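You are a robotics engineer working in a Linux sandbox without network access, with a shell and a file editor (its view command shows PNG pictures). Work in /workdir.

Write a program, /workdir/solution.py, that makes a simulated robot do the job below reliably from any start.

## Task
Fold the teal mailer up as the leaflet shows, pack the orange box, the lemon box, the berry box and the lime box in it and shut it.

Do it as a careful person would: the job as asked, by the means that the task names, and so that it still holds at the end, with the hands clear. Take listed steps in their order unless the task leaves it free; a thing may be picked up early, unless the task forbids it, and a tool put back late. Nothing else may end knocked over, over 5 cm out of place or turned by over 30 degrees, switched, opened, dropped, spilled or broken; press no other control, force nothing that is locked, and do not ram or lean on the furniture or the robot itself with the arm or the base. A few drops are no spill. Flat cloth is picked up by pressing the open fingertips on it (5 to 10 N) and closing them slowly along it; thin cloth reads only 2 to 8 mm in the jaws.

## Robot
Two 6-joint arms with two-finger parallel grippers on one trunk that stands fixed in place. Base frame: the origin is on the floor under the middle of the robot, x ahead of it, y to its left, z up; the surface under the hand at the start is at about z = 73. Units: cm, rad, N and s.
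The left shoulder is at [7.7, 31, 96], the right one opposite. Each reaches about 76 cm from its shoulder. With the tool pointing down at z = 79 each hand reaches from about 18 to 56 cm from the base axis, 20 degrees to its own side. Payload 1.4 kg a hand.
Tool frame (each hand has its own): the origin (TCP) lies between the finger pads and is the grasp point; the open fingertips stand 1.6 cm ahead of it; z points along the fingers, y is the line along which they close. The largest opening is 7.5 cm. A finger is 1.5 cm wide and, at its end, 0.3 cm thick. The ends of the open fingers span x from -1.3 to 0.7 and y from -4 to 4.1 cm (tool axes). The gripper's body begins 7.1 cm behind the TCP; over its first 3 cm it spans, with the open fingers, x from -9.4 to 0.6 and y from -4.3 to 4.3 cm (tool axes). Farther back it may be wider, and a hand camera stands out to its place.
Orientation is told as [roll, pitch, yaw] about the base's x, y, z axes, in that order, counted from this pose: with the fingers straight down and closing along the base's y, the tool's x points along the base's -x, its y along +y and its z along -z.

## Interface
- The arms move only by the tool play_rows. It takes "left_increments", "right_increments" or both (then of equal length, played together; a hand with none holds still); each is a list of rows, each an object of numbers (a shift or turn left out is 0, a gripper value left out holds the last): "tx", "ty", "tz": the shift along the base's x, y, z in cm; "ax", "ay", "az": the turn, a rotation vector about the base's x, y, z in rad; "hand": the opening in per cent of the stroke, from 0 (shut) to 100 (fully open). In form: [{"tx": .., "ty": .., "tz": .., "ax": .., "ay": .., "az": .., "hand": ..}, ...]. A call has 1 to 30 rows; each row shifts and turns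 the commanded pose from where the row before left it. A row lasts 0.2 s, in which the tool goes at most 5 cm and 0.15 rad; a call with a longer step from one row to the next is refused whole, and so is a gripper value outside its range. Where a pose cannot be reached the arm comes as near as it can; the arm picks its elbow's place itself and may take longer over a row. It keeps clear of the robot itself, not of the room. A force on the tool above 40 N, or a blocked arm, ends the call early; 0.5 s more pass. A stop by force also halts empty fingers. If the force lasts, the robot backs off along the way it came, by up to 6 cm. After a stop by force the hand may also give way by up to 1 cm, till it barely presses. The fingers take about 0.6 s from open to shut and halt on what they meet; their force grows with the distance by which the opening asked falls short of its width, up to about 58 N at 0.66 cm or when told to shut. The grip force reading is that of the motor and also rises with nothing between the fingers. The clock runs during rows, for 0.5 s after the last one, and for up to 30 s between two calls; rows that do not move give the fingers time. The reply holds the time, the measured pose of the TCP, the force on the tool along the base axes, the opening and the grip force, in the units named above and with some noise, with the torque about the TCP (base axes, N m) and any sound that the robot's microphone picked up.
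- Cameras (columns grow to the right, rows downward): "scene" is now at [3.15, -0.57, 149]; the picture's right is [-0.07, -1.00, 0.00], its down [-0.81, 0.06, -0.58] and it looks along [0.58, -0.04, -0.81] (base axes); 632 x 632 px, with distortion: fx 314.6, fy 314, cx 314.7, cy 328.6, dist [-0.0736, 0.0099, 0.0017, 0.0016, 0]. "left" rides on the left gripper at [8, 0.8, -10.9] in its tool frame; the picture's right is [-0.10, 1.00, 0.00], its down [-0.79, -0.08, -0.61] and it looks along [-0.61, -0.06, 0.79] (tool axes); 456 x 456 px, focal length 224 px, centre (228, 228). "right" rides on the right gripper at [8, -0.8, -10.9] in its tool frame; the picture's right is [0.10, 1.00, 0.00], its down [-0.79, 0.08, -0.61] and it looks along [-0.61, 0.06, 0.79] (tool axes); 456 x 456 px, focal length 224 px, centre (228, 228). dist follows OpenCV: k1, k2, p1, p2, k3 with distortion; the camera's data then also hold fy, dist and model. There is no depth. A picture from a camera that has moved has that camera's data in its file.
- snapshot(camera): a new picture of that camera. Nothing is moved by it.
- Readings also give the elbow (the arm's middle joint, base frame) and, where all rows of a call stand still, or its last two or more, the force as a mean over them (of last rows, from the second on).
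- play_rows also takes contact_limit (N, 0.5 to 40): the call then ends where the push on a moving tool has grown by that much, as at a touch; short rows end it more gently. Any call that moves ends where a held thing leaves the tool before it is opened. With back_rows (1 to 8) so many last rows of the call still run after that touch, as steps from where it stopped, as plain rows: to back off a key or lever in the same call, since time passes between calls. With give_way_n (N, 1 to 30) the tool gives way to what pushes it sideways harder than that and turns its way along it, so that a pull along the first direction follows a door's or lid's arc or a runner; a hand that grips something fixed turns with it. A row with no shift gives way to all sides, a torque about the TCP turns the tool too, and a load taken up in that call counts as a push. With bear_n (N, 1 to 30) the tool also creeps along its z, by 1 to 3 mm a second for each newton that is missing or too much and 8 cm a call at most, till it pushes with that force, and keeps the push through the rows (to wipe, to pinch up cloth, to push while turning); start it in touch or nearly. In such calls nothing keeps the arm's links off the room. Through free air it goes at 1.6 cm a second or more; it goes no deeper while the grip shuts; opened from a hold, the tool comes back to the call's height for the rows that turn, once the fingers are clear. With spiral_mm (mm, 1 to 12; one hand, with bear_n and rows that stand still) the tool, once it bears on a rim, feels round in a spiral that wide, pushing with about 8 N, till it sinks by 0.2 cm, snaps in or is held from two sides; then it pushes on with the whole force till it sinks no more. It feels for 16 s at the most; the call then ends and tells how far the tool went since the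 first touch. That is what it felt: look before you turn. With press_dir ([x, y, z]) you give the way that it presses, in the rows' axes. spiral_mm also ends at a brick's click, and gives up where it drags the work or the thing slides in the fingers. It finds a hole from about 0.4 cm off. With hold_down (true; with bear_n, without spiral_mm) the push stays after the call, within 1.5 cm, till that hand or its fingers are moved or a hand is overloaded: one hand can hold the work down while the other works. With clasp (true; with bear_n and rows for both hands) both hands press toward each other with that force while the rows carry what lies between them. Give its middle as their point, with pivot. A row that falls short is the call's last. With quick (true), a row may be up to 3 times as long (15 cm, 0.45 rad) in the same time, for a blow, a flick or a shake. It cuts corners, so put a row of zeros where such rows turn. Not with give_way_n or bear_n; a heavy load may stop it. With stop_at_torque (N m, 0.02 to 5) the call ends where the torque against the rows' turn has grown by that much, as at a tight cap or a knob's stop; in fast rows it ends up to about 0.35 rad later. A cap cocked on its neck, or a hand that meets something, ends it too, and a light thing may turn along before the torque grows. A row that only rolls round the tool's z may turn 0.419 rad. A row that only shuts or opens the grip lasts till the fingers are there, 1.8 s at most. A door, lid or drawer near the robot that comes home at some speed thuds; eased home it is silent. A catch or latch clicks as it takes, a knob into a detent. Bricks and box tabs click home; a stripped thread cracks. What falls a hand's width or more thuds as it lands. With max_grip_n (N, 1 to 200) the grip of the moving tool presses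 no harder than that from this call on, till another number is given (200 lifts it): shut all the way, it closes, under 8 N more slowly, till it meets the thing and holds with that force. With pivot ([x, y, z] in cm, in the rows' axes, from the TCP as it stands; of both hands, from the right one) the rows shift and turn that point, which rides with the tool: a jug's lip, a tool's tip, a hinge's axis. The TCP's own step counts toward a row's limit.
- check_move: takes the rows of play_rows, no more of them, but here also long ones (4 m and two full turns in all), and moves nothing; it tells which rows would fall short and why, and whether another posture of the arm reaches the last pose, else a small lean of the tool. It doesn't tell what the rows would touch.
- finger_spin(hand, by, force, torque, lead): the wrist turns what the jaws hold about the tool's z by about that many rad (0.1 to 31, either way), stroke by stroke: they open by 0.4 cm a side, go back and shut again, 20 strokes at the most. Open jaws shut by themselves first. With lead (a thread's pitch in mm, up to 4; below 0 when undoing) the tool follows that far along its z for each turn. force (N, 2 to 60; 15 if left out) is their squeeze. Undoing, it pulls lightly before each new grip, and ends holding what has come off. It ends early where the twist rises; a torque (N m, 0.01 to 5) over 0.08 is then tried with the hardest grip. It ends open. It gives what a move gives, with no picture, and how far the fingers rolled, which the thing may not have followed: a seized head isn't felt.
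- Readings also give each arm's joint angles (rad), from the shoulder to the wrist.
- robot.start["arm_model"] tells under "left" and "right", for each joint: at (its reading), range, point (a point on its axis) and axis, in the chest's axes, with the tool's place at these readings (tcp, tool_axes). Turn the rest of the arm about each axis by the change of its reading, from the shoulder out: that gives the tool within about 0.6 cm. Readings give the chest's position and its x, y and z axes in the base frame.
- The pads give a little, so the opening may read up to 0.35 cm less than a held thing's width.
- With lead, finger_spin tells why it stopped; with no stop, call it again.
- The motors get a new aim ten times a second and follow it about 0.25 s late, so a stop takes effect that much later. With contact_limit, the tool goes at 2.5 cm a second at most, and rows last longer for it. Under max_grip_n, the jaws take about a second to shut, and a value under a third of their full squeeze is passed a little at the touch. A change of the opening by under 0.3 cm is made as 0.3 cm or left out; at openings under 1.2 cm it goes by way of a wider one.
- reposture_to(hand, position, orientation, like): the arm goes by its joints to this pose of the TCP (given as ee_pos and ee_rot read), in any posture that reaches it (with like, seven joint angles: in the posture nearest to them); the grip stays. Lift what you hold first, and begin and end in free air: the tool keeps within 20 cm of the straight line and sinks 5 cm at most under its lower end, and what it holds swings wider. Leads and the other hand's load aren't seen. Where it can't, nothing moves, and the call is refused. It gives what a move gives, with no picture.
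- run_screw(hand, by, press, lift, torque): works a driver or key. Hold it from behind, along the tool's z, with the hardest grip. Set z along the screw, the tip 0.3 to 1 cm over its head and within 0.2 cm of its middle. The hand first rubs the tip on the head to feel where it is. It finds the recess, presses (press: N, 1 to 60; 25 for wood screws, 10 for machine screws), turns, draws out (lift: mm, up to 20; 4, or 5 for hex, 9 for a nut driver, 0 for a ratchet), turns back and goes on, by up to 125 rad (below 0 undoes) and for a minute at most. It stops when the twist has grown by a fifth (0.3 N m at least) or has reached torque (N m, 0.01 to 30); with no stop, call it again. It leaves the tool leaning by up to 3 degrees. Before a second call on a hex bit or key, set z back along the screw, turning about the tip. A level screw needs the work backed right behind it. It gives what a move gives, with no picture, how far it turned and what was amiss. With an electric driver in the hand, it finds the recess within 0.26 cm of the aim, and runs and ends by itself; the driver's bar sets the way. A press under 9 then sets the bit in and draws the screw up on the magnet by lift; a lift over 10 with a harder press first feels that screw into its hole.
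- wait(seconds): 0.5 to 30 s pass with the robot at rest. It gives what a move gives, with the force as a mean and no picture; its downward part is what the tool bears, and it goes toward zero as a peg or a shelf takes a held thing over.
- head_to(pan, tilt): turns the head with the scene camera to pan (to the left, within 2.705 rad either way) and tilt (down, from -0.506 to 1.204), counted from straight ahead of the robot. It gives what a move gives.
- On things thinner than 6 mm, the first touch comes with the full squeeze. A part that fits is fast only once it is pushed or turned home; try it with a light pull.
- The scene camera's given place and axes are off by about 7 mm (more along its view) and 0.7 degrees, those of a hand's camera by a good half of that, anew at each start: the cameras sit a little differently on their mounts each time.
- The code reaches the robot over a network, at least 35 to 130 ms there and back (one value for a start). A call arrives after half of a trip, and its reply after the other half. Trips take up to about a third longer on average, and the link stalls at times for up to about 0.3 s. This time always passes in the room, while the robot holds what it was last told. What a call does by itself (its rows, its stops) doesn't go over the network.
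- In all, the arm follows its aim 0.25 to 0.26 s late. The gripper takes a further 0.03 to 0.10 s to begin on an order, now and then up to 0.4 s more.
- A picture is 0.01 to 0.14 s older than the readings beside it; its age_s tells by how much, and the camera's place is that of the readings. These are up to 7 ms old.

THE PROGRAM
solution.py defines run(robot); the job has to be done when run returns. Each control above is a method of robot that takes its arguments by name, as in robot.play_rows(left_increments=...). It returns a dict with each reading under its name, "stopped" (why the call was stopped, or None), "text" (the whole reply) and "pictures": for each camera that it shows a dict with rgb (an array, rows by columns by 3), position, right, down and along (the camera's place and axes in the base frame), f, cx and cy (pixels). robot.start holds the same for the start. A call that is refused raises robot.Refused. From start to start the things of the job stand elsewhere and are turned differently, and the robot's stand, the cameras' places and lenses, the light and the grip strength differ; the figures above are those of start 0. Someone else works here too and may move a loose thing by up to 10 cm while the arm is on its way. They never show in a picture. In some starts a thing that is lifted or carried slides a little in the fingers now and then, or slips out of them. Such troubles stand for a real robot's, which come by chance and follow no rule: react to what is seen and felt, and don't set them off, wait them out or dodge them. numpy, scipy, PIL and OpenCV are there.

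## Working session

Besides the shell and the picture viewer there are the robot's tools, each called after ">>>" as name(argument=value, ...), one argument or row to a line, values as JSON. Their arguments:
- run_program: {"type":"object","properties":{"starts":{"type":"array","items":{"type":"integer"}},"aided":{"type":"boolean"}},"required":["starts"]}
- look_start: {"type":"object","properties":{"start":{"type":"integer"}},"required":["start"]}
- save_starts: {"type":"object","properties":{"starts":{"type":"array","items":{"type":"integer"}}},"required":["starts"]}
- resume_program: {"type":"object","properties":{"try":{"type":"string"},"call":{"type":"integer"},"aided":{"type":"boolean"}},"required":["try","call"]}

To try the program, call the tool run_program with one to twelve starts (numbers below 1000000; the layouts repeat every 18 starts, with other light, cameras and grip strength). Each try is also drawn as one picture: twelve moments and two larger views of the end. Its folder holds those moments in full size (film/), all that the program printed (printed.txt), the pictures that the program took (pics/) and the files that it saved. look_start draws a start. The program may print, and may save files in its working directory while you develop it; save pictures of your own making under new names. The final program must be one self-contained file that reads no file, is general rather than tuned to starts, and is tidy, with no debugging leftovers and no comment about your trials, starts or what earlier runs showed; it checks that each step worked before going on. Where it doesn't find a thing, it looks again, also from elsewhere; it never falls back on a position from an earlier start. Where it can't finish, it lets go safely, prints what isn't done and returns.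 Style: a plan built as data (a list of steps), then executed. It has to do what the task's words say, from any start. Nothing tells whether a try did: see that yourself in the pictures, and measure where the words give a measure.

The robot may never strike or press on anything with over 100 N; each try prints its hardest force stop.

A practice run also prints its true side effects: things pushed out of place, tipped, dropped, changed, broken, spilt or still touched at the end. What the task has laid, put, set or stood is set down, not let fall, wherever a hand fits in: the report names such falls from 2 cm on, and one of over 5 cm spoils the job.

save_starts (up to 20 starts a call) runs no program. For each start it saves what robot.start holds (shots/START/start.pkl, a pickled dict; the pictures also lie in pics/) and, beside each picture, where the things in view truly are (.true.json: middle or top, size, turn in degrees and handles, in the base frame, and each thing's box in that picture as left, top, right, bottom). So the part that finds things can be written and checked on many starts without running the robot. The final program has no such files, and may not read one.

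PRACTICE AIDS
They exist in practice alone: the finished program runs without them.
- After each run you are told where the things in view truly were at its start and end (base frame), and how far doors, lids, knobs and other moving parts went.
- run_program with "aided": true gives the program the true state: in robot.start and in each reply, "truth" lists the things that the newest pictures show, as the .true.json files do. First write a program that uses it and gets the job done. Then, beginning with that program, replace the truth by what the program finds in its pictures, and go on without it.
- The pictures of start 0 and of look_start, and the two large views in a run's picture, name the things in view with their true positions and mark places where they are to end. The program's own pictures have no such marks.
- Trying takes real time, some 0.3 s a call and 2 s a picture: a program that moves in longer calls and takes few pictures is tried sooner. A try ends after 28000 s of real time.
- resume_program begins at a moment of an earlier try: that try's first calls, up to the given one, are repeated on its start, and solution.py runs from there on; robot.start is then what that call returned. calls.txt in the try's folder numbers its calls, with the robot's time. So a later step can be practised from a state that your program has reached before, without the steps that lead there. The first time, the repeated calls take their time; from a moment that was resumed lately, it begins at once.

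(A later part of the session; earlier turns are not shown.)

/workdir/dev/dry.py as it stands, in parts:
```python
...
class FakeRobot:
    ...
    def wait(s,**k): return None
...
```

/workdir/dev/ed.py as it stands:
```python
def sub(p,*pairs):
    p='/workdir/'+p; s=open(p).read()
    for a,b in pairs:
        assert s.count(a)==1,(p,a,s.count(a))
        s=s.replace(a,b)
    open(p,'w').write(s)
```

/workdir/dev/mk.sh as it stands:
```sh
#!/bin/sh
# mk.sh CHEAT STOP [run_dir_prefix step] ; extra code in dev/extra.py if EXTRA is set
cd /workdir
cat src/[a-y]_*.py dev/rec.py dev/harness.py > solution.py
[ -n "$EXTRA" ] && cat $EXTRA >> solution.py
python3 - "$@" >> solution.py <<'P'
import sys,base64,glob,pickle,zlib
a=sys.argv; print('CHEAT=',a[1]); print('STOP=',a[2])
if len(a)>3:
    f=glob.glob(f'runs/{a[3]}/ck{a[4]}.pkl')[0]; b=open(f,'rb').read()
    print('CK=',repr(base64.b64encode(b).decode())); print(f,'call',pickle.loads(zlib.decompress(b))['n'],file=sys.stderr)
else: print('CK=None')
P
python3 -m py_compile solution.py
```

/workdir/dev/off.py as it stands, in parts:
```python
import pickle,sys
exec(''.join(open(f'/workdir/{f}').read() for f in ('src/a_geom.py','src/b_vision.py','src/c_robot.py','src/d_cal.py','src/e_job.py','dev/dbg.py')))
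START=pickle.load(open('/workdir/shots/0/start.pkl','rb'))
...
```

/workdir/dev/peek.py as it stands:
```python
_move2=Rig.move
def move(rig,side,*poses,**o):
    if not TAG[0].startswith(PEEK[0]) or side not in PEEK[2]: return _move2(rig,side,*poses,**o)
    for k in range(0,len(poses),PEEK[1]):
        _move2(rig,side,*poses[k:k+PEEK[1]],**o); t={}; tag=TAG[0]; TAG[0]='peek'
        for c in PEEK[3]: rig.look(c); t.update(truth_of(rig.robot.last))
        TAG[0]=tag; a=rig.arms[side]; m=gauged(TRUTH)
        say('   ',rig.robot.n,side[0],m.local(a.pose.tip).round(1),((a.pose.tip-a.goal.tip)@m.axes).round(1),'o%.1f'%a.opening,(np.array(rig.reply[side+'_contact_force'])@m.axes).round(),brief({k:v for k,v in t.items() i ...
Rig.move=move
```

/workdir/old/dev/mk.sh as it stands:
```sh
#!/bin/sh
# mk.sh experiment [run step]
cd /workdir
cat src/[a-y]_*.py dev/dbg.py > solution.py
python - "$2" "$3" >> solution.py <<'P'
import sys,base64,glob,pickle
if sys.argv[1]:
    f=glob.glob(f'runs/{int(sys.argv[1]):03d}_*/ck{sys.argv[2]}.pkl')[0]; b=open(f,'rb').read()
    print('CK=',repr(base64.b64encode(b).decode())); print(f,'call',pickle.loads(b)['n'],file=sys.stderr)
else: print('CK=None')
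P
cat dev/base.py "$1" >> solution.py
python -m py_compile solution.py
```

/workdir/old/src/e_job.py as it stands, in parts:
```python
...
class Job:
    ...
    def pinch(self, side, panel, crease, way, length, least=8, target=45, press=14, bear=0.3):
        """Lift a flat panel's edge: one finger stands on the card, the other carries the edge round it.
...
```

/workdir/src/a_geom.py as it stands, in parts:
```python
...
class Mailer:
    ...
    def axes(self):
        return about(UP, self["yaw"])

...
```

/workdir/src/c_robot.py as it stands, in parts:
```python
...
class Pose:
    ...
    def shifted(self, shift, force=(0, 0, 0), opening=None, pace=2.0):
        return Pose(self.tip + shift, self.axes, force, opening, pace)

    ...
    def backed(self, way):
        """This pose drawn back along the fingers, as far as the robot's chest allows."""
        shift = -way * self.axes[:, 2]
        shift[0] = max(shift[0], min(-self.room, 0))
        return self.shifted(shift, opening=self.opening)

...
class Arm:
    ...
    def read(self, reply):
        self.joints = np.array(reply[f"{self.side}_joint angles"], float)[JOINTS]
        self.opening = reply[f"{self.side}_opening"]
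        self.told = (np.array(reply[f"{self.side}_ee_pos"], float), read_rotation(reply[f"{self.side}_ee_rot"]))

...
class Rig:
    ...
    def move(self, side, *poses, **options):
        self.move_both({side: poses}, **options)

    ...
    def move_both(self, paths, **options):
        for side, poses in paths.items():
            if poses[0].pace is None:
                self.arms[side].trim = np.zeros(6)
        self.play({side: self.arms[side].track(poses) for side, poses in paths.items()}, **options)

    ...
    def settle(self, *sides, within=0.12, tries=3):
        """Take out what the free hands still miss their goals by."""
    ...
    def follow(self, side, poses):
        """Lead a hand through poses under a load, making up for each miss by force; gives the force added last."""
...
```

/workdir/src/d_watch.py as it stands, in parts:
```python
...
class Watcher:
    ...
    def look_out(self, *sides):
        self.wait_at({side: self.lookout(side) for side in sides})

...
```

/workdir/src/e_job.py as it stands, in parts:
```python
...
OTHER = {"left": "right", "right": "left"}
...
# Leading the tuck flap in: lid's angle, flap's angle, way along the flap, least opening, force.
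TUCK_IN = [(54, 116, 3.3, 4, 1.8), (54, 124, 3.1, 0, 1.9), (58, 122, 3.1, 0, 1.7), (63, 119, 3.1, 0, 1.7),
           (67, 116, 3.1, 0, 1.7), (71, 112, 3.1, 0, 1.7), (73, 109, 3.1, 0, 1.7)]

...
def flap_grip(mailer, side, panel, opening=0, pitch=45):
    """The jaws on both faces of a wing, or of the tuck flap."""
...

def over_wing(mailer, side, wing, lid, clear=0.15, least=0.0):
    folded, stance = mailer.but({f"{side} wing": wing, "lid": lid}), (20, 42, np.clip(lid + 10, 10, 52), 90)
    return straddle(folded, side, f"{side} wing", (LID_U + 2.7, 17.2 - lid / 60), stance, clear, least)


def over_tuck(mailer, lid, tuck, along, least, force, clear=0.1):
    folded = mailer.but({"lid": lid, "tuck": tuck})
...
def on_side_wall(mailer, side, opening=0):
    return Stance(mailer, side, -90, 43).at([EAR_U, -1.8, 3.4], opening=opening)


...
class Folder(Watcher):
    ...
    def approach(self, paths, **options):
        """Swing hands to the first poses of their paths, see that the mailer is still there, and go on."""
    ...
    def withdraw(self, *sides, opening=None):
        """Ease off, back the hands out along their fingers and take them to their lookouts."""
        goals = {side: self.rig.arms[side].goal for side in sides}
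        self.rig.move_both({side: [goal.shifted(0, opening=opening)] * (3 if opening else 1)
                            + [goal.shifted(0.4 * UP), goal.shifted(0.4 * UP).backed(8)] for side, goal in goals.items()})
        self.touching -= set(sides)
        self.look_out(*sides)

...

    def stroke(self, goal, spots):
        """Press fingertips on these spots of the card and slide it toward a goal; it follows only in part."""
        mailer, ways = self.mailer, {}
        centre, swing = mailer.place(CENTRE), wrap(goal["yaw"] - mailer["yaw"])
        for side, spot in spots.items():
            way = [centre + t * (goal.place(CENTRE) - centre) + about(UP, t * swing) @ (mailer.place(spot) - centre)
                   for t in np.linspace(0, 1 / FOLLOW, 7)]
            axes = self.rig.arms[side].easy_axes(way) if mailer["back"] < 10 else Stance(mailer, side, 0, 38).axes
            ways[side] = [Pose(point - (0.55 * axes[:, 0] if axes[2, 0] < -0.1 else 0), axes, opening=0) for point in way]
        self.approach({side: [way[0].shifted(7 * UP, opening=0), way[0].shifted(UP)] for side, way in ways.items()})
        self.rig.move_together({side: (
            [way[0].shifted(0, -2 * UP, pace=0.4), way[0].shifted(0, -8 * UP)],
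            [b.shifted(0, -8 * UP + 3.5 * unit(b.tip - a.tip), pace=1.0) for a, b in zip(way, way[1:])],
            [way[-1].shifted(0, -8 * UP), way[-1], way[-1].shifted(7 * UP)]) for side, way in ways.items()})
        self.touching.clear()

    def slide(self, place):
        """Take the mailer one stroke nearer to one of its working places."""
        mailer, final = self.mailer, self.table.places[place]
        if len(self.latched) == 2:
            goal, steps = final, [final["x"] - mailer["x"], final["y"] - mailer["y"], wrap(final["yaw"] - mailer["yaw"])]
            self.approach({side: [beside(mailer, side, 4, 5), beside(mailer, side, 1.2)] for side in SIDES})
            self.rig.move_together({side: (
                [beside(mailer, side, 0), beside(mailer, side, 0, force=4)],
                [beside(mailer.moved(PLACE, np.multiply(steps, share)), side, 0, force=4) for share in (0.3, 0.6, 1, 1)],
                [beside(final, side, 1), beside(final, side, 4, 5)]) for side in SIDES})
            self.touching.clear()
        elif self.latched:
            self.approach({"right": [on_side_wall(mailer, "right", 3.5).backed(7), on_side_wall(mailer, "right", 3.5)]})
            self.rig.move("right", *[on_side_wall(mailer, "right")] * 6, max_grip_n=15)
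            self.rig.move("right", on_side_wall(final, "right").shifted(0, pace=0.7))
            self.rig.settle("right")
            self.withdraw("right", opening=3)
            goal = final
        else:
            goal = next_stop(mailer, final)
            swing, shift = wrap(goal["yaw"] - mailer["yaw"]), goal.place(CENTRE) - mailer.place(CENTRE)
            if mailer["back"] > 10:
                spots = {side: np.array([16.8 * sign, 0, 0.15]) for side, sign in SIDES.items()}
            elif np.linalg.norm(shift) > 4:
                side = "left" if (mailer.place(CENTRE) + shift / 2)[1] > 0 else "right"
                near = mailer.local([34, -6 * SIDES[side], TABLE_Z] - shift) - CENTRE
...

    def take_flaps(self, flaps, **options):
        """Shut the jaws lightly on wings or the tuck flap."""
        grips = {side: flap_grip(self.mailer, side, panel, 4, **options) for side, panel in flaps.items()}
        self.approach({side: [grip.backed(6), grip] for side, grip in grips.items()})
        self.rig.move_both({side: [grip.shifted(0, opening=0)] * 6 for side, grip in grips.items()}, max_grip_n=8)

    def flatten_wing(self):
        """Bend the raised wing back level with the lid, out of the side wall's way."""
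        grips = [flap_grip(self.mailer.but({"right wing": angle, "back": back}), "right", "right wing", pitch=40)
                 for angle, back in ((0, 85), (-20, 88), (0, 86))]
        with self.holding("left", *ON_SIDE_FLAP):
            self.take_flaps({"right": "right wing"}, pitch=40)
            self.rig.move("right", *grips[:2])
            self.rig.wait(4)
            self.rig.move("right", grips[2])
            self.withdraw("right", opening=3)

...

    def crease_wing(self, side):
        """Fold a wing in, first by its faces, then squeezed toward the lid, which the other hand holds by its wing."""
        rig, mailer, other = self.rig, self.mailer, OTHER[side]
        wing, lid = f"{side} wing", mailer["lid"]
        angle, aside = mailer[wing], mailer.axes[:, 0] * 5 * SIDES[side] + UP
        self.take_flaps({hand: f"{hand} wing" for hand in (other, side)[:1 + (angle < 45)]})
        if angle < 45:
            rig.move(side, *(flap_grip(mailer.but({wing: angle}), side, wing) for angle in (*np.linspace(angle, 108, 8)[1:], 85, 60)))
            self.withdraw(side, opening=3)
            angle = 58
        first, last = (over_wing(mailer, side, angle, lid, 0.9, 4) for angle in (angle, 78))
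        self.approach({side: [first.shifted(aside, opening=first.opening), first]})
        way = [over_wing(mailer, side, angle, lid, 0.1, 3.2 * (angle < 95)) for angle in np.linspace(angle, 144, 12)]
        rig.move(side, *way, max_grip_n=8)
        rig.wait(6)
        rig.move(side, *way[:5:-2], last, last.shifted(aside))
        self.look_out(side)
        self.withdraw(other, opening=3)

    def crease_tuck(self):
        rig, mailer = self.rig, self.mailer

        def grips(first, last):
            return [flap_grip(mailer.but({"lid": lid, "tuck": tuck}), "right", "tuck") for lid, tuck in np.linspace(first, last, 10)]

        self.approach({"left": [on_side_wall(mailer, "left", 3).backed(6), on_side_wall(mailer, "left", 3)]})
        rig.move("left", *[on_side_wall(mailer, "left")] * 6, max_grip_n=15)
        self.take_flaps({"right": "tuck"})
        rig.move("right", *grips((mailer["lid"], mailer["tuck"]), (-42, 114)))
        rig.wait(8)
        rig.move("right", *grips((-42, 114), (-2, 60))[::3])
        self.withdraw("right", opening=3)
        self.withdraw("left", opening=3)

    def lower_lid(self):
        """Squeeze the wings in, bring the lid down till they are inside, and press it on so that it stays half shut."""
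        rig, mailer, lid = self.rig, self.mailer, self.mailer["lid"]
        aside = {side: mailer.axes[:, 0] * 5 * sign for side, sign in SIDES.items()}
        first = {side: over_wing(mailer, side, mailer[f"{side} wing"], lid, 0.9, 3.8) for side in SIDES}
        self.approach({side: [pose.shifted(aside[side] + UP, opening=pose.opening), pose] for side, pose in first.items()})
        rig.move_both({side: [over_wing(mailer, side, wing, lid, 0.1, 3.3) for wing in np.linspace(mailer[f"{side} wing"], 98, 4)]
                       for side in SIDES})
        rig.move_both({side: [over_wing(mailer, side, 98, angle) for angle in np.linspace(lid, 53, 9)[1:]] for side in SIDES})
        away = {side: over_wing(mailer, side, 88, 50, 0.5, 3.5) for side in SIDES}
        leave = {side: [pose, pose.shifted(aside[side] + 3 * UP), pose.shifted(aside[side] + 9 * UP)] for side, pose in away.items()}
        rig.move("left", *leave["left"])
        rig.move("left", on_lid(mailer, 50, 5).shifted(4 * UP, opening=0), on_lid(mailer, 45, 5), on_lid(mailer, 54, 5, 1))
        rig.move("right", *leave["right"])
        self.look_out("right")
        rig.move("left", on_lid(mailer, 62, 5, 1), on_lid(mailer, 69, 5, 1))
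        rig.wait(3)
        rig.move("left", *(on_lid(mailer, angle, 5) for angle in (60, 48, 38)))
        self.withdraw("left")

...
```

```bash
cd /workdir; cat dev/ed.py; python3 - <<'P'
exec(open('dev/ed.py').read())
s=open('src/e_job.py').read()
a=s.index('    def crease_wing(self, side):'); b=s.index('    def lower_lid(self):')
s=s[:a]+'''    def crease_wing(self, side):
        """Fold a wing in, first by its faces, then squeezed toward the lid."""
        rig, mailer, wing = self.rig, self.mailer, f"{side} wing"
        angle, lid, aside = mailer[wing], mailer["lid"], mailer.axes[:, 0] * 5 * SIDES[side] + UP
        with self.gripping(OTHER[side]):
            if angle < 45:
                self.take_flap(side, wing)
                rig.move(side, *(flap_grip(mailer.but({wing: angle}), side, wing) for angle in np.linspace(angle, 100, 8)[1:]))
                rig.wait(3)
                rig.move(side, *(flap_grip(mailer.but({wing: angle}), side, wing) for angle in (80, 60)))
                self.withdraw(side, opening=3)
                angle = 55
            first, last = (over_wing(mailer, side, angle, lid, 0.9, 4) for angle in (angle - 5, 80))
            self.approach({side: [first.shifted(aside, opening=first.opening), first]}, max_grip_n=8)
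            rig.follow(side, [over_wing(mailer, side, angle, lid, 0.1, 3.2 * (angle < 95), 1) for angle in np.linspace(angle, 150, 12)])
            rig.wait(6)
            rig.move(side, *(over_wing(mailer, side, angle, lid) for angle in (130, 110, 95)), last, last.shifted(aside))
            self.look_out(side)

    def crease_tuck(self):
        rig, mailer = self.rig, self.mailer

        def grips(first, last):
            return [flap_grip(mailer.but({"lid": lid, "tuck": tuck}), "right", "tuck") for lid, tuck in np.linspace(first, last, 10)]

        with self.gripping("left"):
            self.take_flap("right", "tuck")
            rig.move("right", *grips((mailer["lid"], mailer["tuck"]), (-42, 114)))
            rig.wait(8)
            rig.move("right", *grips((-42, 114), (-2, 60))[::3])
            self.withdraw("right", opening=3)

'''+s[b:]
open('src/e_job.py','w').write(s)
sub('src/e_job.py',('''    def take_flaps(self, flaps, **options):
        """Shut the jaws lightly on wings or the tuck flap."""
        grips = {side: flap_grip(self.mailer, side, panel, 4, **options) for side, panel in flaps.items()}
        self.approach({side: [grip.backed(6), grip] for side, grip in grips.items()})
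        self.rig.move_both({side: [grip.shifted(0, opening=0)] * 6 for side, grip in grips.items()}, max_grip_n=8)
''','''    def take_flap(self, side, panel, **options):
        self.pinch(side, flap_grip(self.mailer, side, panel, 4, **options), 8)
'''),
('self.take_flaps({"right": "right wing"}, pitch=40)','self.take_flap("right", "right wing", pitch=40)'),
('''    def stroke(self, goal, spots):''','''    def pinch(self, side, grip, force):
        """Shut the jaws on both faces of a wall or a flap."""
        self.approach({side: [grip.backed(6), grip]})
        self.rig.move(side, *[grip.shifted(0, opening=0)] * 6, max_grip_n=force)

    @contextmanager
    def gripping(self, side):
        """Hold the mailer by a latched side wall."""
        self.pinch(side, on_side_wall(self.mailer, side, 3.2), 15)
        yield
        self.withdraw(side, opening=3)

    def stroke(self, goal, spots):'''),
('''            self.approach({"right": [on_side_wall(mailer, "right", 3.5).backed(7), on_side_wall(mailer, "right", 3.5)]})
            self.rig.move("right", *[on_side_wall(mailer, "right")] * 6, max_grip_n=15)
            self.rig.move("right", on_side_wall(final, "right").shifted(0, pace=0.7))
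            self.rig.settle("right")
            self.withdraw("right", opening=3)
''','''            with self.gripping("right"):
                self.rig.move("right", on_side_wall(final, "right").shifted(0, pace=0.7))
                self.rig.settle("right")
'''),
('if len(self.latched) == 2:\n            goal, steps','if mailer["tuck"] > 25 or mailer["lid"] > 20:\n            goal, steps'),
('def over_wing(mailer, side, wing, lid, clear=0.15, least=0.0):','def over_wing(mailer, side, wing, lid, clear=0.15, least=0.0, force=0.0):'),
('stance, clear, least)\n\n\ndef over_tuck','stance, clear, least, force)\n\n\ndef over_tuck'))
P
python3 dev/dry.py "35.5,-1 35.5,2,4,1 35.5,-5,-4,-1.3" crease_wing crease_tuck slide
```

```text
def sub(p,*pairs):
    p='/workdir/'+p; s=open(p).read()
    for a,b in pairs:
        assert s.count(a)==1,(p,a,s.count(a))
        s=s.replace(a,b)
    open(p,'w').write(s)
x0,y0 35.5 -1.0 0 0
   crease_wing left {'r.body': -0.0}
   crease_wing right {'l.body': -0.0}
   crease_tuck {'l.body': -0.0}
x0,y0 35.5 2.0 4.0 1.0
   slide upright {'r.body': -0.0}
   slide upright {'r.body': -0.0}
   slide upright {'r.body': -0.0}
   slide upright {'r.body': -0.0}
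   slide upright {'r.body': -0.0}
   slide upright {'r.body': -0.0}
   crease_wing left {'r.body': -0.0}
   slide upright {'r.body': -0.0}
   crease_wing right {'l.body': -0.0}
   slide upright {'r.body': -0.0}
   crease_tuck {'l.body': -0.0, 'r.j3': 1.7}
x0,y0 35.5 -5.0 -4.0 -1.3
   slide upright {'r.body': -0.0}
   slide upright {'r.body': -0.0}
   slide upright {'r.body': -0.0}
   slide upright {'r.body': -0.0}
   slide upright {'r.body': -0.0}
   slide upright {'r.body': -0.0}
   crease_wing left {'r.body': -0.0}
   slide upright {'r.body': -0.0}
   crease_wing right {'l.body': -0.0}
   slide upright {'r.body': -0.0}
   crease_tuck {'l.body': -0.0}
```

```bash
cd /workdir; (cat dev/peek.py; echo "PEEK=('crease_wing',4,['right','left'],['scene'],('x','y','yaw','lid','left wing','right wing'))"; echo "PLAN[19]=PLAN[19]._replace(tries=1);PLAN[20]=PLAN[20]._replace(tries=1)") > /tmp/x.py; EXTRA=/tmp/x.py sh dev/mk.sh 0 21 097_start6 19
```

```text
runs/097_start6/ck19.pkl call 653
```

>>> resume_program(
  try="097_start6",
  call=653,
  aided=true,
)

```text
start 6: the program ran to its end; ended at 1280 s after 136 calls; force stops 0; side effects: none; picture: runs/107_start6/film.png
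truly, at the start (base frame, cm): teal mailer middle [33.7, -12.1, 73.1], turned -125.0 degrees; orange box middle [38.4, 22.9, 73.9], turned 16.0 degrees; teal mailer inside top [34.0, -12.3, 73.2], turned -125.0 degrees; lemon box middle [35.7, -34.9, 73.9], turned 110.0 degrees; berry box middle [59.0, 20.3, 73.9], turned 101.0 degrees; lime box middle [51.1, -29.2, 74.1], turned 41.0 degrees; teal mailer right back ear middle [33.8, -24.6, 73.1], turned to 0.0 degrees (shut 90.0, open 0.0); teal mailer right outer wall middle [27.5, -21.0, 73.1], turned to 0.0 degrees (shut 90.0, open 0.0); teal mailer right wall top middle [25.9, -23.2, 73.1], turned to -0.0 degrees (shut 90.0, open 0.0); teal mailer right inner wall middle [24.4, -25.4, 73.1], turned to -0.0 degrees (shut 90.0, open 0.0); teal mailer back wall middle [39.7, -16.4, 73.1], turned to -0.0 degrees (shut 90.0, open 0.0); teal mailer right lid wing middle [40.5, -28.2, 73.1], turned to 0.0 degrees (shut 90.0, open 0.0); teal mailer left front ear middle [33.6, 0.3, 73.1], turned to -0.0 degrees (shut 90.0, open 0.0); teal mailer right front ear middle [21.9, -16.3, 73.1], turned to 0.0 degrees (shut 90.0, open 0.0); teal mailer lid middle [45.7, -20.5, 73.1], turned to -0.0 degrees (shut 90.0, open 0.0); teal mailer front wall middle [27.6, -7.9, 73.1], turned to 0.0 degrees (shut 90.0, open 0.0)
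truly, at the end (base frame, cm): teal mailer middle [42.7, -1.4, 73.1], turned -90.0 degrees; orange box middle [43.1, 3.8, 74.1], turned 0.0 degrees; teal mailer inside top [43.1, -1.4, 73.2], turned -90.0 degrees; lemon box middle [42.9, -6.9, 74.1], turned 179.0 degrees; berry box middle [43.2, 0.5, 74.1], turned -178.0 degrees; lime box middle [43.4, -3.1, 74.1], turned 0.0 degrees; cracked liner middle [39.5, -49.0, 81.7], turned 90.0 degrees; flask cup middle [37.5, -65.0, 89.6], turned -90.0 degrees; mill crank middle [39.0, 50.3, 76.1], turned -90.0 degrees; domed thumb nut middle [45.0, 47.0, 75.0], turned 90.0 degrees; ring burr middle [33.5, 58.5, 74.3], turned -120.0 degrees; flask casing middle [37.5, -65.0, 80.5], turned -90.0 degrees; parts board middle [45.0, 50.0, 74.1], turned -90.0 degrees; mill spindle middle [51.0, 53.5, 80.0], turned 90.0 degrees; setting wheel middle [45.0, 53.3, 74.4], turned 90.0 degrees; cone burr middle [51.0, 47.0, 75.1], turned 90.0 degrees
truly, parts that move: teal mailer right back ear turns from 90 (shut) to 0 (open) degrees: 0 at the start, 0 to 0 on the way, 0 at the end; teal mailer right outer wall turns from 90 (shut) to 0 (open) degrees: 0 at the start, 0 to 90.5 on the way, 89.5 at the end; teal mailer right wall top turns from 90 (shut) to 0 (open) degrees: -0 at the start, -0 to 88.9 on the way, 87.2 at the end; teal mailer right inner wall turns from 90 (shut) to 0 (open) degrees: -0 at the start, -0 to 91.9 on the way, 91.9 at the end; teal mailer back wall turns from 90 (shut) to 0 (open) degrees: -0 at the start, -0 to 91.5 on the way, 90.8 at the end; teal mailer right lid wing turns from 90 (shut) to 0 (open) degrees: 0 at the start, 0 to 135.5 on the way, 80.7 at the end; teal mailer left front ear turns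 from 90 (shut) to 0 (open) degrees: -0 at the start, -0 to -0 on the way, -0 at the end; teal mailer right front ear turns from 90 (shut) to 0 (open) degrees: 0 at the start, 0 to 0 on the way, 0 at the end
DONE 21
c 789 cpu 8 {}
```

```bash
cd /workdir; cut -c1-150 runs/107_start6/log.txt
```

```text
== 19 c654
[c654 t1128] crease_wing left
    662 r [ 8.  -1.2  3.9] [-0.1  0.1  0.1] o0.6 [-0.  0. -0.] x=41.9 y=-1.0 yaw=-90
    664 r [ 8.  -1.2  3.9] [-0.1  0.1  0.1] o0.6 [0. 0. 0.] x=41.9 y=-1.0 yaw=-90
    671 l [-8.9  4.9 11. ] [ 0.1 -0.1 -0. ] o0.2 [0. 2. 0.] x=41.9 y=-1.0 yaw=-90
    673 l [-8.9  5.  11. ] [ 0.1 -0.1  0. ] o0.2 [-0.  3. -0.] x=41.9 y=-1.0 yaw=-90
    675 l [-8.2  3.5 11.1] [ 0.  -0.1  0.1] o0.2 [0. 2. 0.] x=41.9 y=-1.0 yaw=-90 lw=57
    677 l [-7.1  3.2 11.1] [-0.1 -0.1  0.1] o0.2 [-3. -2. -0.] x=41.9 y=-1.0 yaw=-90 lw=100
    680 l [-8.3  3.6 11.2] [-0.   0.1  0.2] o0.2 [2. 2. 0.] x=42.0 y=-1.1 yaw=-90 lw=60
    689 l [-8.8  4.  12.3] [ 0.1 -0.5 -0. ] o3.4 [1. 4. 1.] x=42.0 y=-1.1 yaw=-90 lw=61
    691 l [-8.4  4.2 12.5] [0.2 0.  0.2] o3.1 [-0.  1. -1.] x=42.0 y=-1.1 yaw=-90 lw=65
    693 l [-8.1  4.3 12.5] [0.1 0.2 0.2] o3.1 [ 0.  4. -0.] x=42.0 y=-1.1 yaw=-90 lw=69
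    695 l [-7.9  3.9 12.2] [-0.1  0.  -0.1] o3.1 [-1.  1. -2.] x=42.0 y=-1.1 yaw=-90 lw=77
    697 l [-7.7  4.  12.3] [-0.2  0.1  0. ] o3.1 [-2. -2. -0.] x=41.9 y=-1.2 yaw=-90 lw=80
    699 l [-7.4  4.2 12.5] [-0.3  0.3  0.2] o3.1 [-1.  2. -0.] x=41.9 y=-1.2 yaw=-90 lw=84
    701 l [-7.4  4.3 12.4] [-0.4  0.3  0.1] o3.1 [-3. -3. -1.] x=41.9 y=-1.4 yaw=-90 lw=84
    703 l [-7.3  4.1 12.4] [-0.3  0.4  0.2] o2.8 [-3. -3.  0.] x=42.1 y=-1.8 yaw=-91 lw=86 lid=2
    705 l [-7.2  3.9 12.3] [-0.4  0.2  0. ] o2.5 [-4. -2. -0.] x=42.2 y=-1.9 yaw=-91 lw=89 lid=3
    707 l [-7.3  3.5 12.3] [-0.5 -0.   0.1] o2.5 [-4. -2.  1.] x=42.3 y=-2.2 yaw=-92 lw=90 lid=4
    709 l [-6.3  3.3 12.1] [ 0.3 -0.4 -0.1] o2.0 [-1.  1. -0.] x=42.3 y=-2.2 yaw=-92 lw=123 lid=5
    711 l [-6.2  3.6 12.1] [ 0.3 -0.3 -0.1] o1.6 [-2. -3.  0.] x=42.3 y=-2.2 yaw=-92 lw=134 lid=5
    714 l [-9.1  4.1 12.7] [0.1 0.1 0.4] o4.0 [-0. -2.  1.] x=42.3 y=-1.8 yaw=-91 lw=78
    716 l [-14.3   3.8  13.4] [-0.  -0.2  0. ] o4.0 [-1.  2. -1.] x=42.3 y=-1.8 yaw=-91 lw=78
     -> front=90 back=90 lid=3 lfe=90 lbe=90 lo=90 lr=90 li=90 lw=83 rfe=90 rbe=90 ro=90 rr=90 ri=90 x=41.9 y=-1.7 yaw=-91 ERR lw+5
== 20 c722
[c722 t1201] crease_wing right
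    729 l [-8.1 -1.1  4. ] [0.1 0.3 0.3] o0.6 [-1. -1.  1.] x=42.3 y=-2.0 yaw=-91 lw=78
    731 l [-8.1 -1.1  4. ] [0.1 0.3 0.3] o0.6 [-0. -1.  1.] x=42.3 y=-2.0 yaw=-91 lw=78
    738 r [ 9.   4.6 11.3] [0.1 0.2 0.4] o0.2 [-0. -1. -0.] x=42.3 y=-2.0 yaw=-91 lw=78 lid=3
    740 r [ 9.   4.6 11.3] [0.1 0.2 0.4] o0.2 [0. 0. 0.] x=42.3 y=-2.0 yaw=-91 lw=78 lid=3
    742 r [ 8.1  3.2 11.3] [-0.   0.2  0.4] o0.2 [-0.  2.  1.] x=42.3 y=-2.0 yaw=-91 rw=58 lw=78 lid=3
    744 r [ 7.   2.8 11.3] [-0.   0.2  0.4] o0.2 [ 3. -1.  1.] x=42.4 y=-2.0 yaw=-90 rw=100 lw=78 lid=3
    747 r [ 8.1  3.1 11.4] [-0.   0.4  0.5] o0.2 [-0.  2. -1.] x=42.4 y=-2.0 yaw=-90 rw=61 lw=78 lid=3
    755 r [ 8.6  3.4 12.5] [-0.2 -0.2  0.3] o3.4 [0. 4. 0.] x=42.4 y=-2.0 yaw=-90 rw=66 lw=78
    757 r [ 8.4  3.4 12.4] [-0.1 -0.   0.2] o3.4 [-0.  4. -1.] x=42.4 y=-2.0 yaw=-90 rw=70 lw=78
    759 r [ 8.2  3.3 12.3] [0.1 0.1 0.1] o3.4 [1. 3. 0.] x=42.4 y=-2.0 yaw=-90 rw=72 lw=78
    761 r [ 8.1  3.2 12.3] [0.4 0.1 0.1] o3.4 [ 2.  1. -0.] x=42.4 y=-2.0 yaw=-90 rw=73 lw=78 lid=2
    763 r [ 8.   3.2 12.3] [0.5 0.2 0.1] o3.4 [ 3. -0.  0.] x=42.5 y=-1.8 yaw=-90 rw=74 lw=78 lid=3
    765 r [ 7.8  3.3 12.3] [0.6 0.4 0.2] o3.1 [4. 1. 1.] x=42.6 y=-1.7 yaw=-90 rw=75 lw=78 lid=4
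    767 r [ 7.3  3.2 12.7] [0.3 0.5 0.5] o3.1 [ 4. -1.  1.] x=42.7 y=-1.5 yaw=-89 rw=77 lw=78 lid=4
    769 r [ 7.4  3.1 12.5] [0.3 0.6 0.4] o2.8 [ 4. -2.  1.] x=42.9 y=-1.2 yaw=-88 rw=78 lw=78 lid=5
    771 r [ 7.2  2.8 12.5] [0.4 0.3 0.4] o2.5 [ 5. -0.  2.] x=43.0 y=-1.1 yaw=-88 rw=79 lw=78 lid=7
    773 r [ 7.4  2.6 12.1] [0.6 0.1 0. ] o2.5 [ 6. -1.  2.] x=43.1 y=-0.8 yaw=-88 rw=81 lw=78 lid=9
    775 r [ 6.4  2.5 11.6] [-0.1 -0.5 -0.5] o1.8 [ 3. -1.  1.] x=42.9 y=-0.8 yaw=-89 rw=119 lw=78 lid=13
    777 r [ 6.1  3.  11.8] [-0.3 -0.1 -0.3] o1.7 [ 2. -1.  1.] x=42.9 y=-0.8 yaw=-89 rw=134 lw=78 lid=8
    780 r [ 8.7  3.6 12.8] [-0.3  0.3  0.5] o4.0 [-1. -2. -0.] x=42.7 y=-1.4 yaw=-90 rw=81 lw=78
    782 r [13.8  3.2 13.5] [-0.1 -0.   0.3] o4.0 [ 0. -0. -1.] x=42.7 y=-1.4 yaw=-90 lw=78 rw=81
     -> lid=3 lw=85 rw=76 x=42.3 y=-1.2 ERR lw+7 rw-5
```

```bash
cd /workdir; python3 - <<'P'
exec(open('dev/ed.py').read())
sub('src/e_job.py',('(20, 42, np.clip(lid + 10, 10, 52), 90)','(20, 42, min(1.25 * lid, 52), 90)'),
('''            first, last = (over_wing(mailer, side, angle, lid, 0.9, 4) for angle in (angle - 5, 80))
            self.approach({side: [first.shifted(aside, opening=first.opening), first]}, max_grip_n=8)
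            rig.follow(side, [over_wing(mailer, side, angle, lid, 0.1, 3.2 * (angle < 95), 1) for angle in np.linspace(angle, 150, 12)])
            rig.wait(6)
            rig.move(side, *(over_wing(mailer, side, angle, lid) for angle in (130, 110, 95)), last, last.shifted(aside))
''','''            first, last = (over_wing(mailer, side, angle, lid, 0.9, 4.6) for angle in (angle - 5, 80))
            self.approach({side: [first.shifted(aside, opening=first.opening), first]}, max_grip_n=6)
            rig.move(side, *(over_wing(mailer, side, angle, lid, 0.1, 4.6 * (angle < 108), 1.5) for angle in np.linspace(angle, 160, 14)))
            rig.wait(7)
            rig.move(side, *(over_wing(mailer, side, angle, lid, 0.1, 4.6 * (angle < 108)) for angle in (130, 110, 95)), last, last.shifted(aside))
'''))
P
python3 dev/dry.py "35.5,-1 35.5,2,4,1 35.5,-5,-4,-1.3" crease_wing lower_lid;  (cat dev/peek.py; echo "PEEK=('crease_wing',3,['right','left'],['scene'],('x','y','yaw','lid','left wing','right wing'))"; echo "PLAN[19]=PLAN[19]._replace(tries=1);PLAN[20]=PLAN[20]._replace(tries=1)") > /tmp/x.py; EXTRA=/tmp/x.py sh dev/mk.sh 0 None 097_start6 19
```

```text
x0,y0 35.5 -1.0 0 0
   crease_wing left {'r.body': -0.0}
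   crease_wing right {'l.body': -0.0}
   lower_lid {'l.j3': 1.7, 'r.j3': 1.7}
x0,y0 35.5 2.0 4.0 1.0
   crease_wing left {'r.body': -0.0}
   crease_wing right {'l.body': -0.0, 'r.j3': 1.7}
   lower_lid {'l.j3': 2.9, 'r.j3': 1.7}
x0,y0 35.5 -5.0 -4.0 -1.3
   crease_wing left {'r.body': -0.0}
   crease_wing right {'l.body': -0.0}
   lower_lid {'l.j3': 1.7, 'r.j3': 5.0}runs/097_start6/ck19.pkl call 653
```

>>> resume_program(
  try="097_start6",
  call=653,
  aided=true,
)

```text
start 6: the program ran to its end; ended at 1511 s after 281 calls; force stops 0; side effects: none; picture: runs/108_start6/film.png
truly, at the start (base frame, cm): teal mailer middle [33.7, -12.1, 73.1], turned -125.0 degrees; orange box middle [38.4, 22.9, 73.9], turned 16.0 degrees; teal mailer inside top [34.0, -12.3, 73.2], turned -125.0 degrees; lemon box middle [35.7, -34.9, 73.9], turned 110.0 degrees; berry box middle [59.0, 20.3, 73.9], turned 101.0 degrees; lime box middle [51.1, -29.2, 74.1], turned 41.0 degrees; teal mailer right back ear middle [33.8, -24.6, 73.1], turned to 0.0 degrees (shut 90.0, open 0.0); teal mailer right outer wall middle [27.5, -21.0, 73.1], turned to 0.0 degrees (shut 90.0, open 0.0); teal mailer right wall top middle [25.9, -23.2, 73.1], turned to -0.0 degrees (shut 90.0, open 0.0); teal mailer right inner wall middle [24.4, -25.4, 73.1], turned to -0.0 degrees (shut 90.0, open 0.0); teal mailer back wall middle [39.7, -16.4, 73.1], turned to -0.0 degrees (shut 90.0, open 0.0); teal mailer right lid wing middle [40.5, -28.2, 73.1], turned to 0.0 degrees (shut 90.0, open 0.0); teal mailer left front ear middle [33.6, 0.3, 73.1], turned to -0.0 degrees (shut 90.0, open 0.0); teal mailer right front ear middle [21.9, -16.3, 73.1], turned to 0.0 degrees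 (shut 90.0, open 0.0); teal mailer lid middle [45.7, -20.5, 73.1], turned to -0.0 degrees (shut 90.0, open 0.0); teal mailer front wall middle [27.6, -7.9, 73.1], turned to 0.0 degrees (shut 90.0, open 0.0)
truly, at the end (base frame, cm): teal mailer middle [43.8, -3.4, 73.1], turned -89.0 degrees; lemon box middle [44.3, -9.0, 74.1], turned -180.0 degrees; berry box middle [44.4, -1.3, 74.1], turned -179.0 degrees; lime box middle [44.5, -5.1, 74.1], turned 1.0 degrees; cracked liner middle [39.5, -49.0, 81.7], turned 90.0 degrees; flask cup middle [37.5, -65.0, 89.6], turned -90.0 degrees; mill crank middle [39.0, 50.3, 76.1], turned -90.0 degrees; domed thumb nut middle [45.0, 47.0, 75.0], turned 90.0 degrees; ring burr middle [33.5, 58.5, 74.3], turned -120.0 degrees; flask casing middle [37.5, -65.0, 80.5], turned -90.0 degrees; parts board middle [45.0, 50.0, 74.1], turned -90.0 degrees; setting wheel middle [45.0, 53.3, 74.4], turned 90.0 degrees; mill spindle middle [51.0, 53.5, 80.0], turned 90.0 degrees; cone burr middle [51.0, 47.0, 75.1], turned 90.0 degrees; teal mailer right lid wing middle [43.6, -10.8, 79.6], turned to 91.3 degrees (shut 90.0, open 0.0); teal mailer right wall top middle [43.9, -11.5, 78.1], turned to 86.4 degrees (shut 90.0, open 0.0)
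truly, parts that move: teal mailer right back ear turns from 90 (shut) to 0 (open) degrees: 0 at the start, 0 to 0 on the way, 0 at the end; teal mailer right outer wall turns from 90 (shut) to 0 (open) degrees: 0 at the start, 0 to 90.5 on the way, 89.5 at the end; teal mailer right wall top turns from 90 (shut) to 0 (open) degrees: -0 at the start, -0 to 87.6 on the way, 86.4 at the end; teal mailer right inner wall turns from 90 (shut) to 0 (open) degrees: -0 at the start, -0 to 92.7 on the way, 92.7 at the end; teal mailer back wall turns from 90 (shut) to 0 (open) degrees: -0 at the start, -0 to 91.5 on the way, 91.4 at the end; teal mailer right lid wing turns from 90 (shut) to 0 (open) degrees: 0 at the start, 0 to 154.5 on the way, 91.3 at the end; teal mailer left front ear turns from 90 (shut) to 0 (open) degrees: -0 at the start, -0 to -0 on the way, -0 at the end; teal mailer right front ear turns from 90 (shut) to 0 (open) degrees: 0 at the start, 0 to 0 on the way, 0 at the end
FAILED 23 could not lead the tuck flap in
c 934 cpu 23 {'tuck_in': 4}
```

```bash
cd /workdir; cut -c1-130 runs/108_start6/log.txt | grep -v "o0.[26] "
```

```text
== 19 c654
[c654 t1128] crease_wing left
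    690 l [-7.6  4.5 12.1] [ 0.4 -0.2  0.1] o4.7 [-0.  3.  0.] x=42.0 y=-1.1 yaw=-90 lw=78
    692 l [-6.6  4.6 12.1] [0.3 0.1 0.1] o4.7 [-2. -3. -1.] x=42.0 y=-1.1 yaw=-90 lw=100
    694 l [-5.8  4.6 12.2] [0.4 0.7 0.2] o2.9 [-2. -4. -1.] x=42.0 y=-1.2 yaw=-90 lw=124 lid=-3
    696 l [-5.4  4.7 12.5] [0.1 0.6 0.5] o1.8 [-2. -3. -1.] x=42.1 y=-1.2 yaw=-90 lw=142
    698 l [-5.3  5.1 12.4] [-0.   0.6  0.4] o1.2 [-2. -4.  0.] x=42.1 y=-1.3 yaw=-90 lw=157
    701 l [-6.9  4.4 12.5] [0.2 0.  0.5] o4.6 [-0. -4.  0.] x=42.1 y=-1.3 yaw=-90 lw=96
    703 l [-13.5   4.5  13.1] [ 0.1 -0.1  0.1] o4.6 [1. 4. 0.] x=42.1 y=-1.3 yaw=-90 lw=93
     -> front=90 back=90 lid=1 tuck=2 lfe=90 lbe=90 lo=90 lr=90 li=90 lw=94 rfe=90 rbe=90 ro=90 rr=90 ri=90 x=41.9 y=-1.1 yaw=-91 
== 20 c709
[c709 t1198] crease_wing right
    744 r [ 7.8  4.4 12.2] [-0.3 -0.1  0.2] o4.7 [0. 4. 0.] x=42.2 y=-1.2 yaw=-90 rw=73 lw=93
    746 r [ 6.8  4.4 12.4] [-0.3  0.   0.4] o4.7 [ 2. -3. -1.] x=42.2 y=-1.1 yaw=-90 rw=95 lw=93
    748 r [ 6.1  4.  12.1] [-0.3  0.4  0.1] o3.2 [ 2. -4. -0.] x=42.3 y=-1.0 yaw=-90 rw=111 lw=93
    750 r [ 5.7  4.4 12.4] [-0.2  0.6  0.3] o1.8 [ 2. -3. -2.] x=42.4 y=-0.9 yaw=-89 rw=136 lw=93
    752 r [ 5.6  4.8 12.4] [-0.1  0.6  0.4] o1.1 [ 2. -1.  1.] x=42.4 y=-0.8 yaw=-89 rw=154 lw=93
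    755 r [ 7.3  4.2 12.5] [-0.2  0.1  0.4] o4.6 [ 0. -3.  0.] x=42.3 y=-0.8 yaw=-89 rw=92 lw=93
    757 r [13.8  4.  13.1] [-0.2 -0.1  0.1] o4.6 [-1.  2. -0.] x=42.3 y=-0.8 yaw=-89 lw=93 rw=92
     -> lid=2 rw=88 y=-0.7 ERR 
== 21 c763
[c763 t1267] crease_tuck
     -> lid=-11 tuck=67 y=-1.0 ERR tuck+6
== 22 c784
[c784 t1314] lower_lid
     -> lid=41 tuck=59 lw=91 rw=94 yaw=-94 ERR 
== 23 c804
[c804 t1352] tuck_in
     -> lid=44 tuck=62 lw=93 x=43.4 yaw=-90 ERR 
[c834 t1390] tuck_in
     -> lid=45 tuck=64 x=42.9 y=-2.7 ERR 
[c867 t1428] tuck_in
     -> lid=46 tuck=60 x=43.4 ERR tuck-5
[c900 t1466] tuck_in
     -> lid=54 tuck=62 lw=91 rw=90 ERR 
FAILED 23 could not lead the tuck flap in
```

```bash
cd /workdir; sed -i 's/for angle in np.linspace(angle, 160, 14)/for angle in np.linspace(angle, 152, 14)/' src/e_job.py; (cat dev/peek.py; echo "PEEK=('tuck_in',3,['right'],['scene'],('x','y','yaw','lid','tuck'))"; echo "PLAN[23]=PLAN[23]._replace(tries=1)") > /tmp/x.py; EXTRA=/tmp/x.py sh dev/mk.sh 0 24 108_start6 23
```

```text
runs/108_start6/ck23.pkl call 804
```

>>> resume_program(
  try="108_start6",
  call=803,
  aided=true,
)

```text
start 6: the program ran to its end; ended at 1395 s after 48 calls; force stops 0; side effects: none; picture: runs/109_start6/film.png
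truly, at the start (base frame, cm): teal mailer middle [33.7, -12.1, 73.1], turned -125.0 degrees; orange box middle [38.4, 22.9, 73.9], turned 16.0 degrees; teal mailer inside top [34.0, -12.3, 73.2], turned -125.0 degrees; lemon box middle [35.7, -34.9, 73.9], turned 110.0 degrees; berry box middle [59.0, 20.3, 73.9], turned 101.0 degrees; lime box middle [51.1, -29.2, 74.1], turned 41.0 degrees; teal mailer right back ear middle [33.8, -24.6, 73.1], turned to 0.0 degrees (shut 90.0, open 0.0); teal mailer right outer wall middle [27.5, -21.0, 73.1], turned to 0.0 degrees (shut 90.0, open 0.0); teal mailer right wall top middle [25.9, -23.2, 73.1], turned to -0.0 degrees (shut 90.0, open 0.0); teal mailer right inner wall middle [24.4, -25.4, 73.1], turned to -0.0 degrees (shut 90.0, open 0.0); teal mailer back wall middle [39.7, -16.4, 73.1], turned to -0.0 degrees (shut 90.0, open 0.0); teal mailer right lid wing middle [40.5, -28.2, 73.1], turned to 0.0 degrees (shut 90.0, open 0.0); teal mailer left front ear middle [33.6, 0.3, 73.1], turned to -0.0 degrees (shut 90.0, open 0.0); teal mailer right front ear middle [21.9, -16.3, 73.1], turned to 0.0 degrees (shut 90.0, open 0.0); teal mailer lid middle [45.7, -20.5, 73.1], turned to -0.0 degrees (shut 90.0, open 0.0); teal mailer front wall middle [27.6, -7.9, 73.1], turned to 0.0 degrees (shut 90.0, open 0.0)
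truly, at the end (base frame, cm): berry box middle [43.6, 0.4, 74.1], turned 175.0 degrees; lime box middle [43.3, -3.3, 74.1], turned -6.0 degrees; cracked liner middle [39.5, -49.0, 81.7], turned 90.0 degrees; flask cup middle [37.5, -65.0, 89.6], turned -90.0 degrees; mill crank middle [39.0, 50.3, 76.1], turned -90.0 degrees; domed thumb nut middle [45.0, 47.0, 75.0], turned 90.0 degrees; ring burr middle [33.5, 58.5, 74.3], turned -120.0 degrees; flask casing middle [37.5, -65.0, 80.5], turned -90.0 degrees; parts board middle [45.0, 50.0, 74.1], turned -90.0 degrees; setting wheel middle [45.0, 53.3, 74.4], turned 90.0 degrees; mill spindle middle [51.0, 53.5, 80.0], turned 90.0 degrees; cone burr middle [51.0, 47.0, 75.1], turned 90.0 degrees; teal mailer right wall top middle [42.0, -9.6, 78.1], turned to 86.5 degrees (shut 90.0, open 0.0); teal mailer right lid wing middle [41.6, -8.9, 77.8], turned to 91.4 degrees (shut 90.0, open 0.0); teal mailer right outer wall middle [42.0, -9.8, 75.6], turned to 89.5 degrees (shut 90.0, open 0.0); teal mailer right inner wall middle [42.0, -9.3, 75.7], turned to 92.7 degrees (shut 90.0, open 0.0)
truly, parts that move: teal mailer right back ear turns from 90 (shut) to 0 (open) degrees: 0 at the start, 0 to 0 on the way, 0 at the end; teal mailer right outer wall turns from 90 (shut) to 0 (open) degrees: 0 at the start, 0 to 90.5 on the way, 89.5 at the end; teal mailer right wall top turns from 90 (shut) to 0 (open) degrees: -0 at the start, -0 to 87.6 on the way, 86.5 at the end; teal mailer right inner wall turns from 90 (shut) to 0 (open) degrees: -0 at the start, -0 to 93.1 on the way, 92.7 at the end; teal mailer back wall turns from 90 (shut) to 0 (open) degrees: -0 at the start, -0 to 91.5 on the way, 91.1 at the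 end; teal mailer right lid wing turns from 90 (shut) to 0 (open) degrees: 0 at the start, 0 to 154.5 on the way, 91.4 at the end; teal mailer left front ear turns from 90 (shut) to 0 (open) degrees: -0 at the start, -0 to -0 on the way, -0 at the end; teal mailer right front ear turns from 90 (shut) to 0 (open) degrees: 0 at the start, 0 to 0 on the way, 0 at the end
DONE 24
c 852 cpu 3 {}
```

```bash
cd /workdir; cut -c1-130 runs/109_start6/log.txt; cat dev/film.py
```

```text
== 23 c805
[c805 t1352] tuck_in
    818 r [ 1.4 -3.2 12.9] [ 0.2 -0.2 -0.3] o5.2 [-0.  0.  2.] tuck=62 lid=42
    820 r [ 1.1 -3.1 12.4] [-0.1 -0.   0.2] o5.2 [ 1. -1.  2.] tuck=64 lid=46
    822 r [ 1.2 -2.9 11.4] [0.  0.1 0.2] o5.2 [-0. -1.  1.] tuck=71 lid=50
    824 r [ 1.3 -2.9 10.4] [ 0.1  0.  -0. ] o4.9 [ 0. -0.  2.] tuck=74 lid=57
    826 r [ 1.3 -2.7  9.5] [ 0.1 -0.1 -0.2] o4.9 [ 0. -1.  2.] tuck=84 lid=59
    828 r [ 1.  -2.1  9.5] [-0.2  0.2  0.5] o4.9 [ 1. -3.  1.] tuck=94 lid=58
    830 r [ 1.  -2.   9.2] [-0.2  0.1  0.3] o4.0 [ 1. -4.  2.] tuck=103 lid=57
    832 r [ 1. -2.  9.] [-0.2  0.1  0.3] o2.9 [ 0. -2.  2.] tuck=110 lid=56
    834 r [ 1.3 -2.5  8.1] [ 0.1 -0.2 -0.1] o3.2 [-1. -0.  1.] tuck=106 lid=62
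    836 r [ 1.3 -2.5  7.8] [ 0.1 -0.   0.3] o3.4 [ 1. -1.  2.] tuck=103 lid=62
    838 r [ 1.3 -2.6  7.1] [0.1 0.1 0.1] o3.4 [-1. -0.  3.] tuck=104 lid=67
    840 r [ 1.4 -2.5  6.7] [0.2 0.3 0.2] o3.9 [ 0. -0.  3.] tuck=103 lid=69
    842 r [ 1.3 -2.6  6.5] [0.1 0.2 0.3] o3.9 [ 0. -2.  4.] tuck=102 lid=70
    844 r [ 1.4 -3.3  6.8] [0.1 0.2 0.2] o5.0 [-1.  3. -0.] tuck=100 lid=72
     -> front=90 back=90 lid=73 tuck=112 lfe=90 lbe=90 lo=90 lr=90 li=90 lw=87 rfe=90 rbe=90 ro=90 rr=90 ri=90 rw=94 x=42.3 y=-1.5
exec(open('/workdir/dev/lab.py').read())
# film.py run camera n0 n1 step [cols size x0 y0 w]
a=sys.argv; R=[r for r in records(a[1]) if r['camera']==a[2] and int(a[3])<=r['n']<=int(a[4])][::int(a[5])]
cols,size,x0,y0,w=map(int,a[6:11]) if len(a)>6 else (5,260,212,210,208) if a[2]=='scene' else (5,260,0,0,456)
ims=[]
for r in R:
    im=cv2.resize(view_of(r).rgb[y0:y0+w,x0:x0+w],(size,size),interpolation=cv2.INTER_CUBIC); im=(255*(im/255)**.7).astype(np.uint8)
    cv2.putText(im,str(r['n']),(3,14),0,.5,(255,0,0),1); ims.append(im)
sheet(ims,cols)
```

```bash
cd /workdir; python3 - <<'P'
exec(open('dev/ed.py').read())
sub('src/e_job.py',('''TUCK_IN = [(54, 116, 3.3, 4, 1.8), (54, 124, 3.1, 0, 1.9), (58, 122, 3.1, 0, 1.7), (63, 119, 3.1, 0, 1.7),
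           (67, 116, 3.1, 0, 1.7), (71, 112, 3.1, 0, 1.7), (73, 109, 3.1, 0, 1.7)]''',
'''TUCK_IN = [(53, 118, 3.5, 4.4, 1.8), (53, 128, 3.5, 3.6, 1.6), (53, 140, 3.5, 0, 1.2), (58, 140, 3.5, 0, 1),
           (63, 139, 3.4, 0, 1), (68, 135, 3.3, 0, 1), (72, 127, 3.2, 0, 1), (74, 112, 3, 0, 1)]'''))
P
python3 dev/dry.py "35.5,-1 35.5,2,4,1 35.5,-5,-4,-1.3" tuck_in; (cat dev/peek.py; echo "PEEK=('tuck_in',3,['right'],['scene'],('x','y','yaw','lid','tuck'))"; echo "PLAN[23]=PLAN[23]._replace(tries=1)") > /tmp/x.py; EXTRA=/tmp/x.py sh dev/mk.sh 0 25 108_start6 23
```

```text
x0,y0 35.5 -1.0 0 0
x0,y0 35.5 2.0 4.0 1.0
x0,y0 35.5 -5.0 -4.0 -1.3
   tuck_in {'l.j3': 5.7}runs/108_start6/ck23.pkl call 804
```

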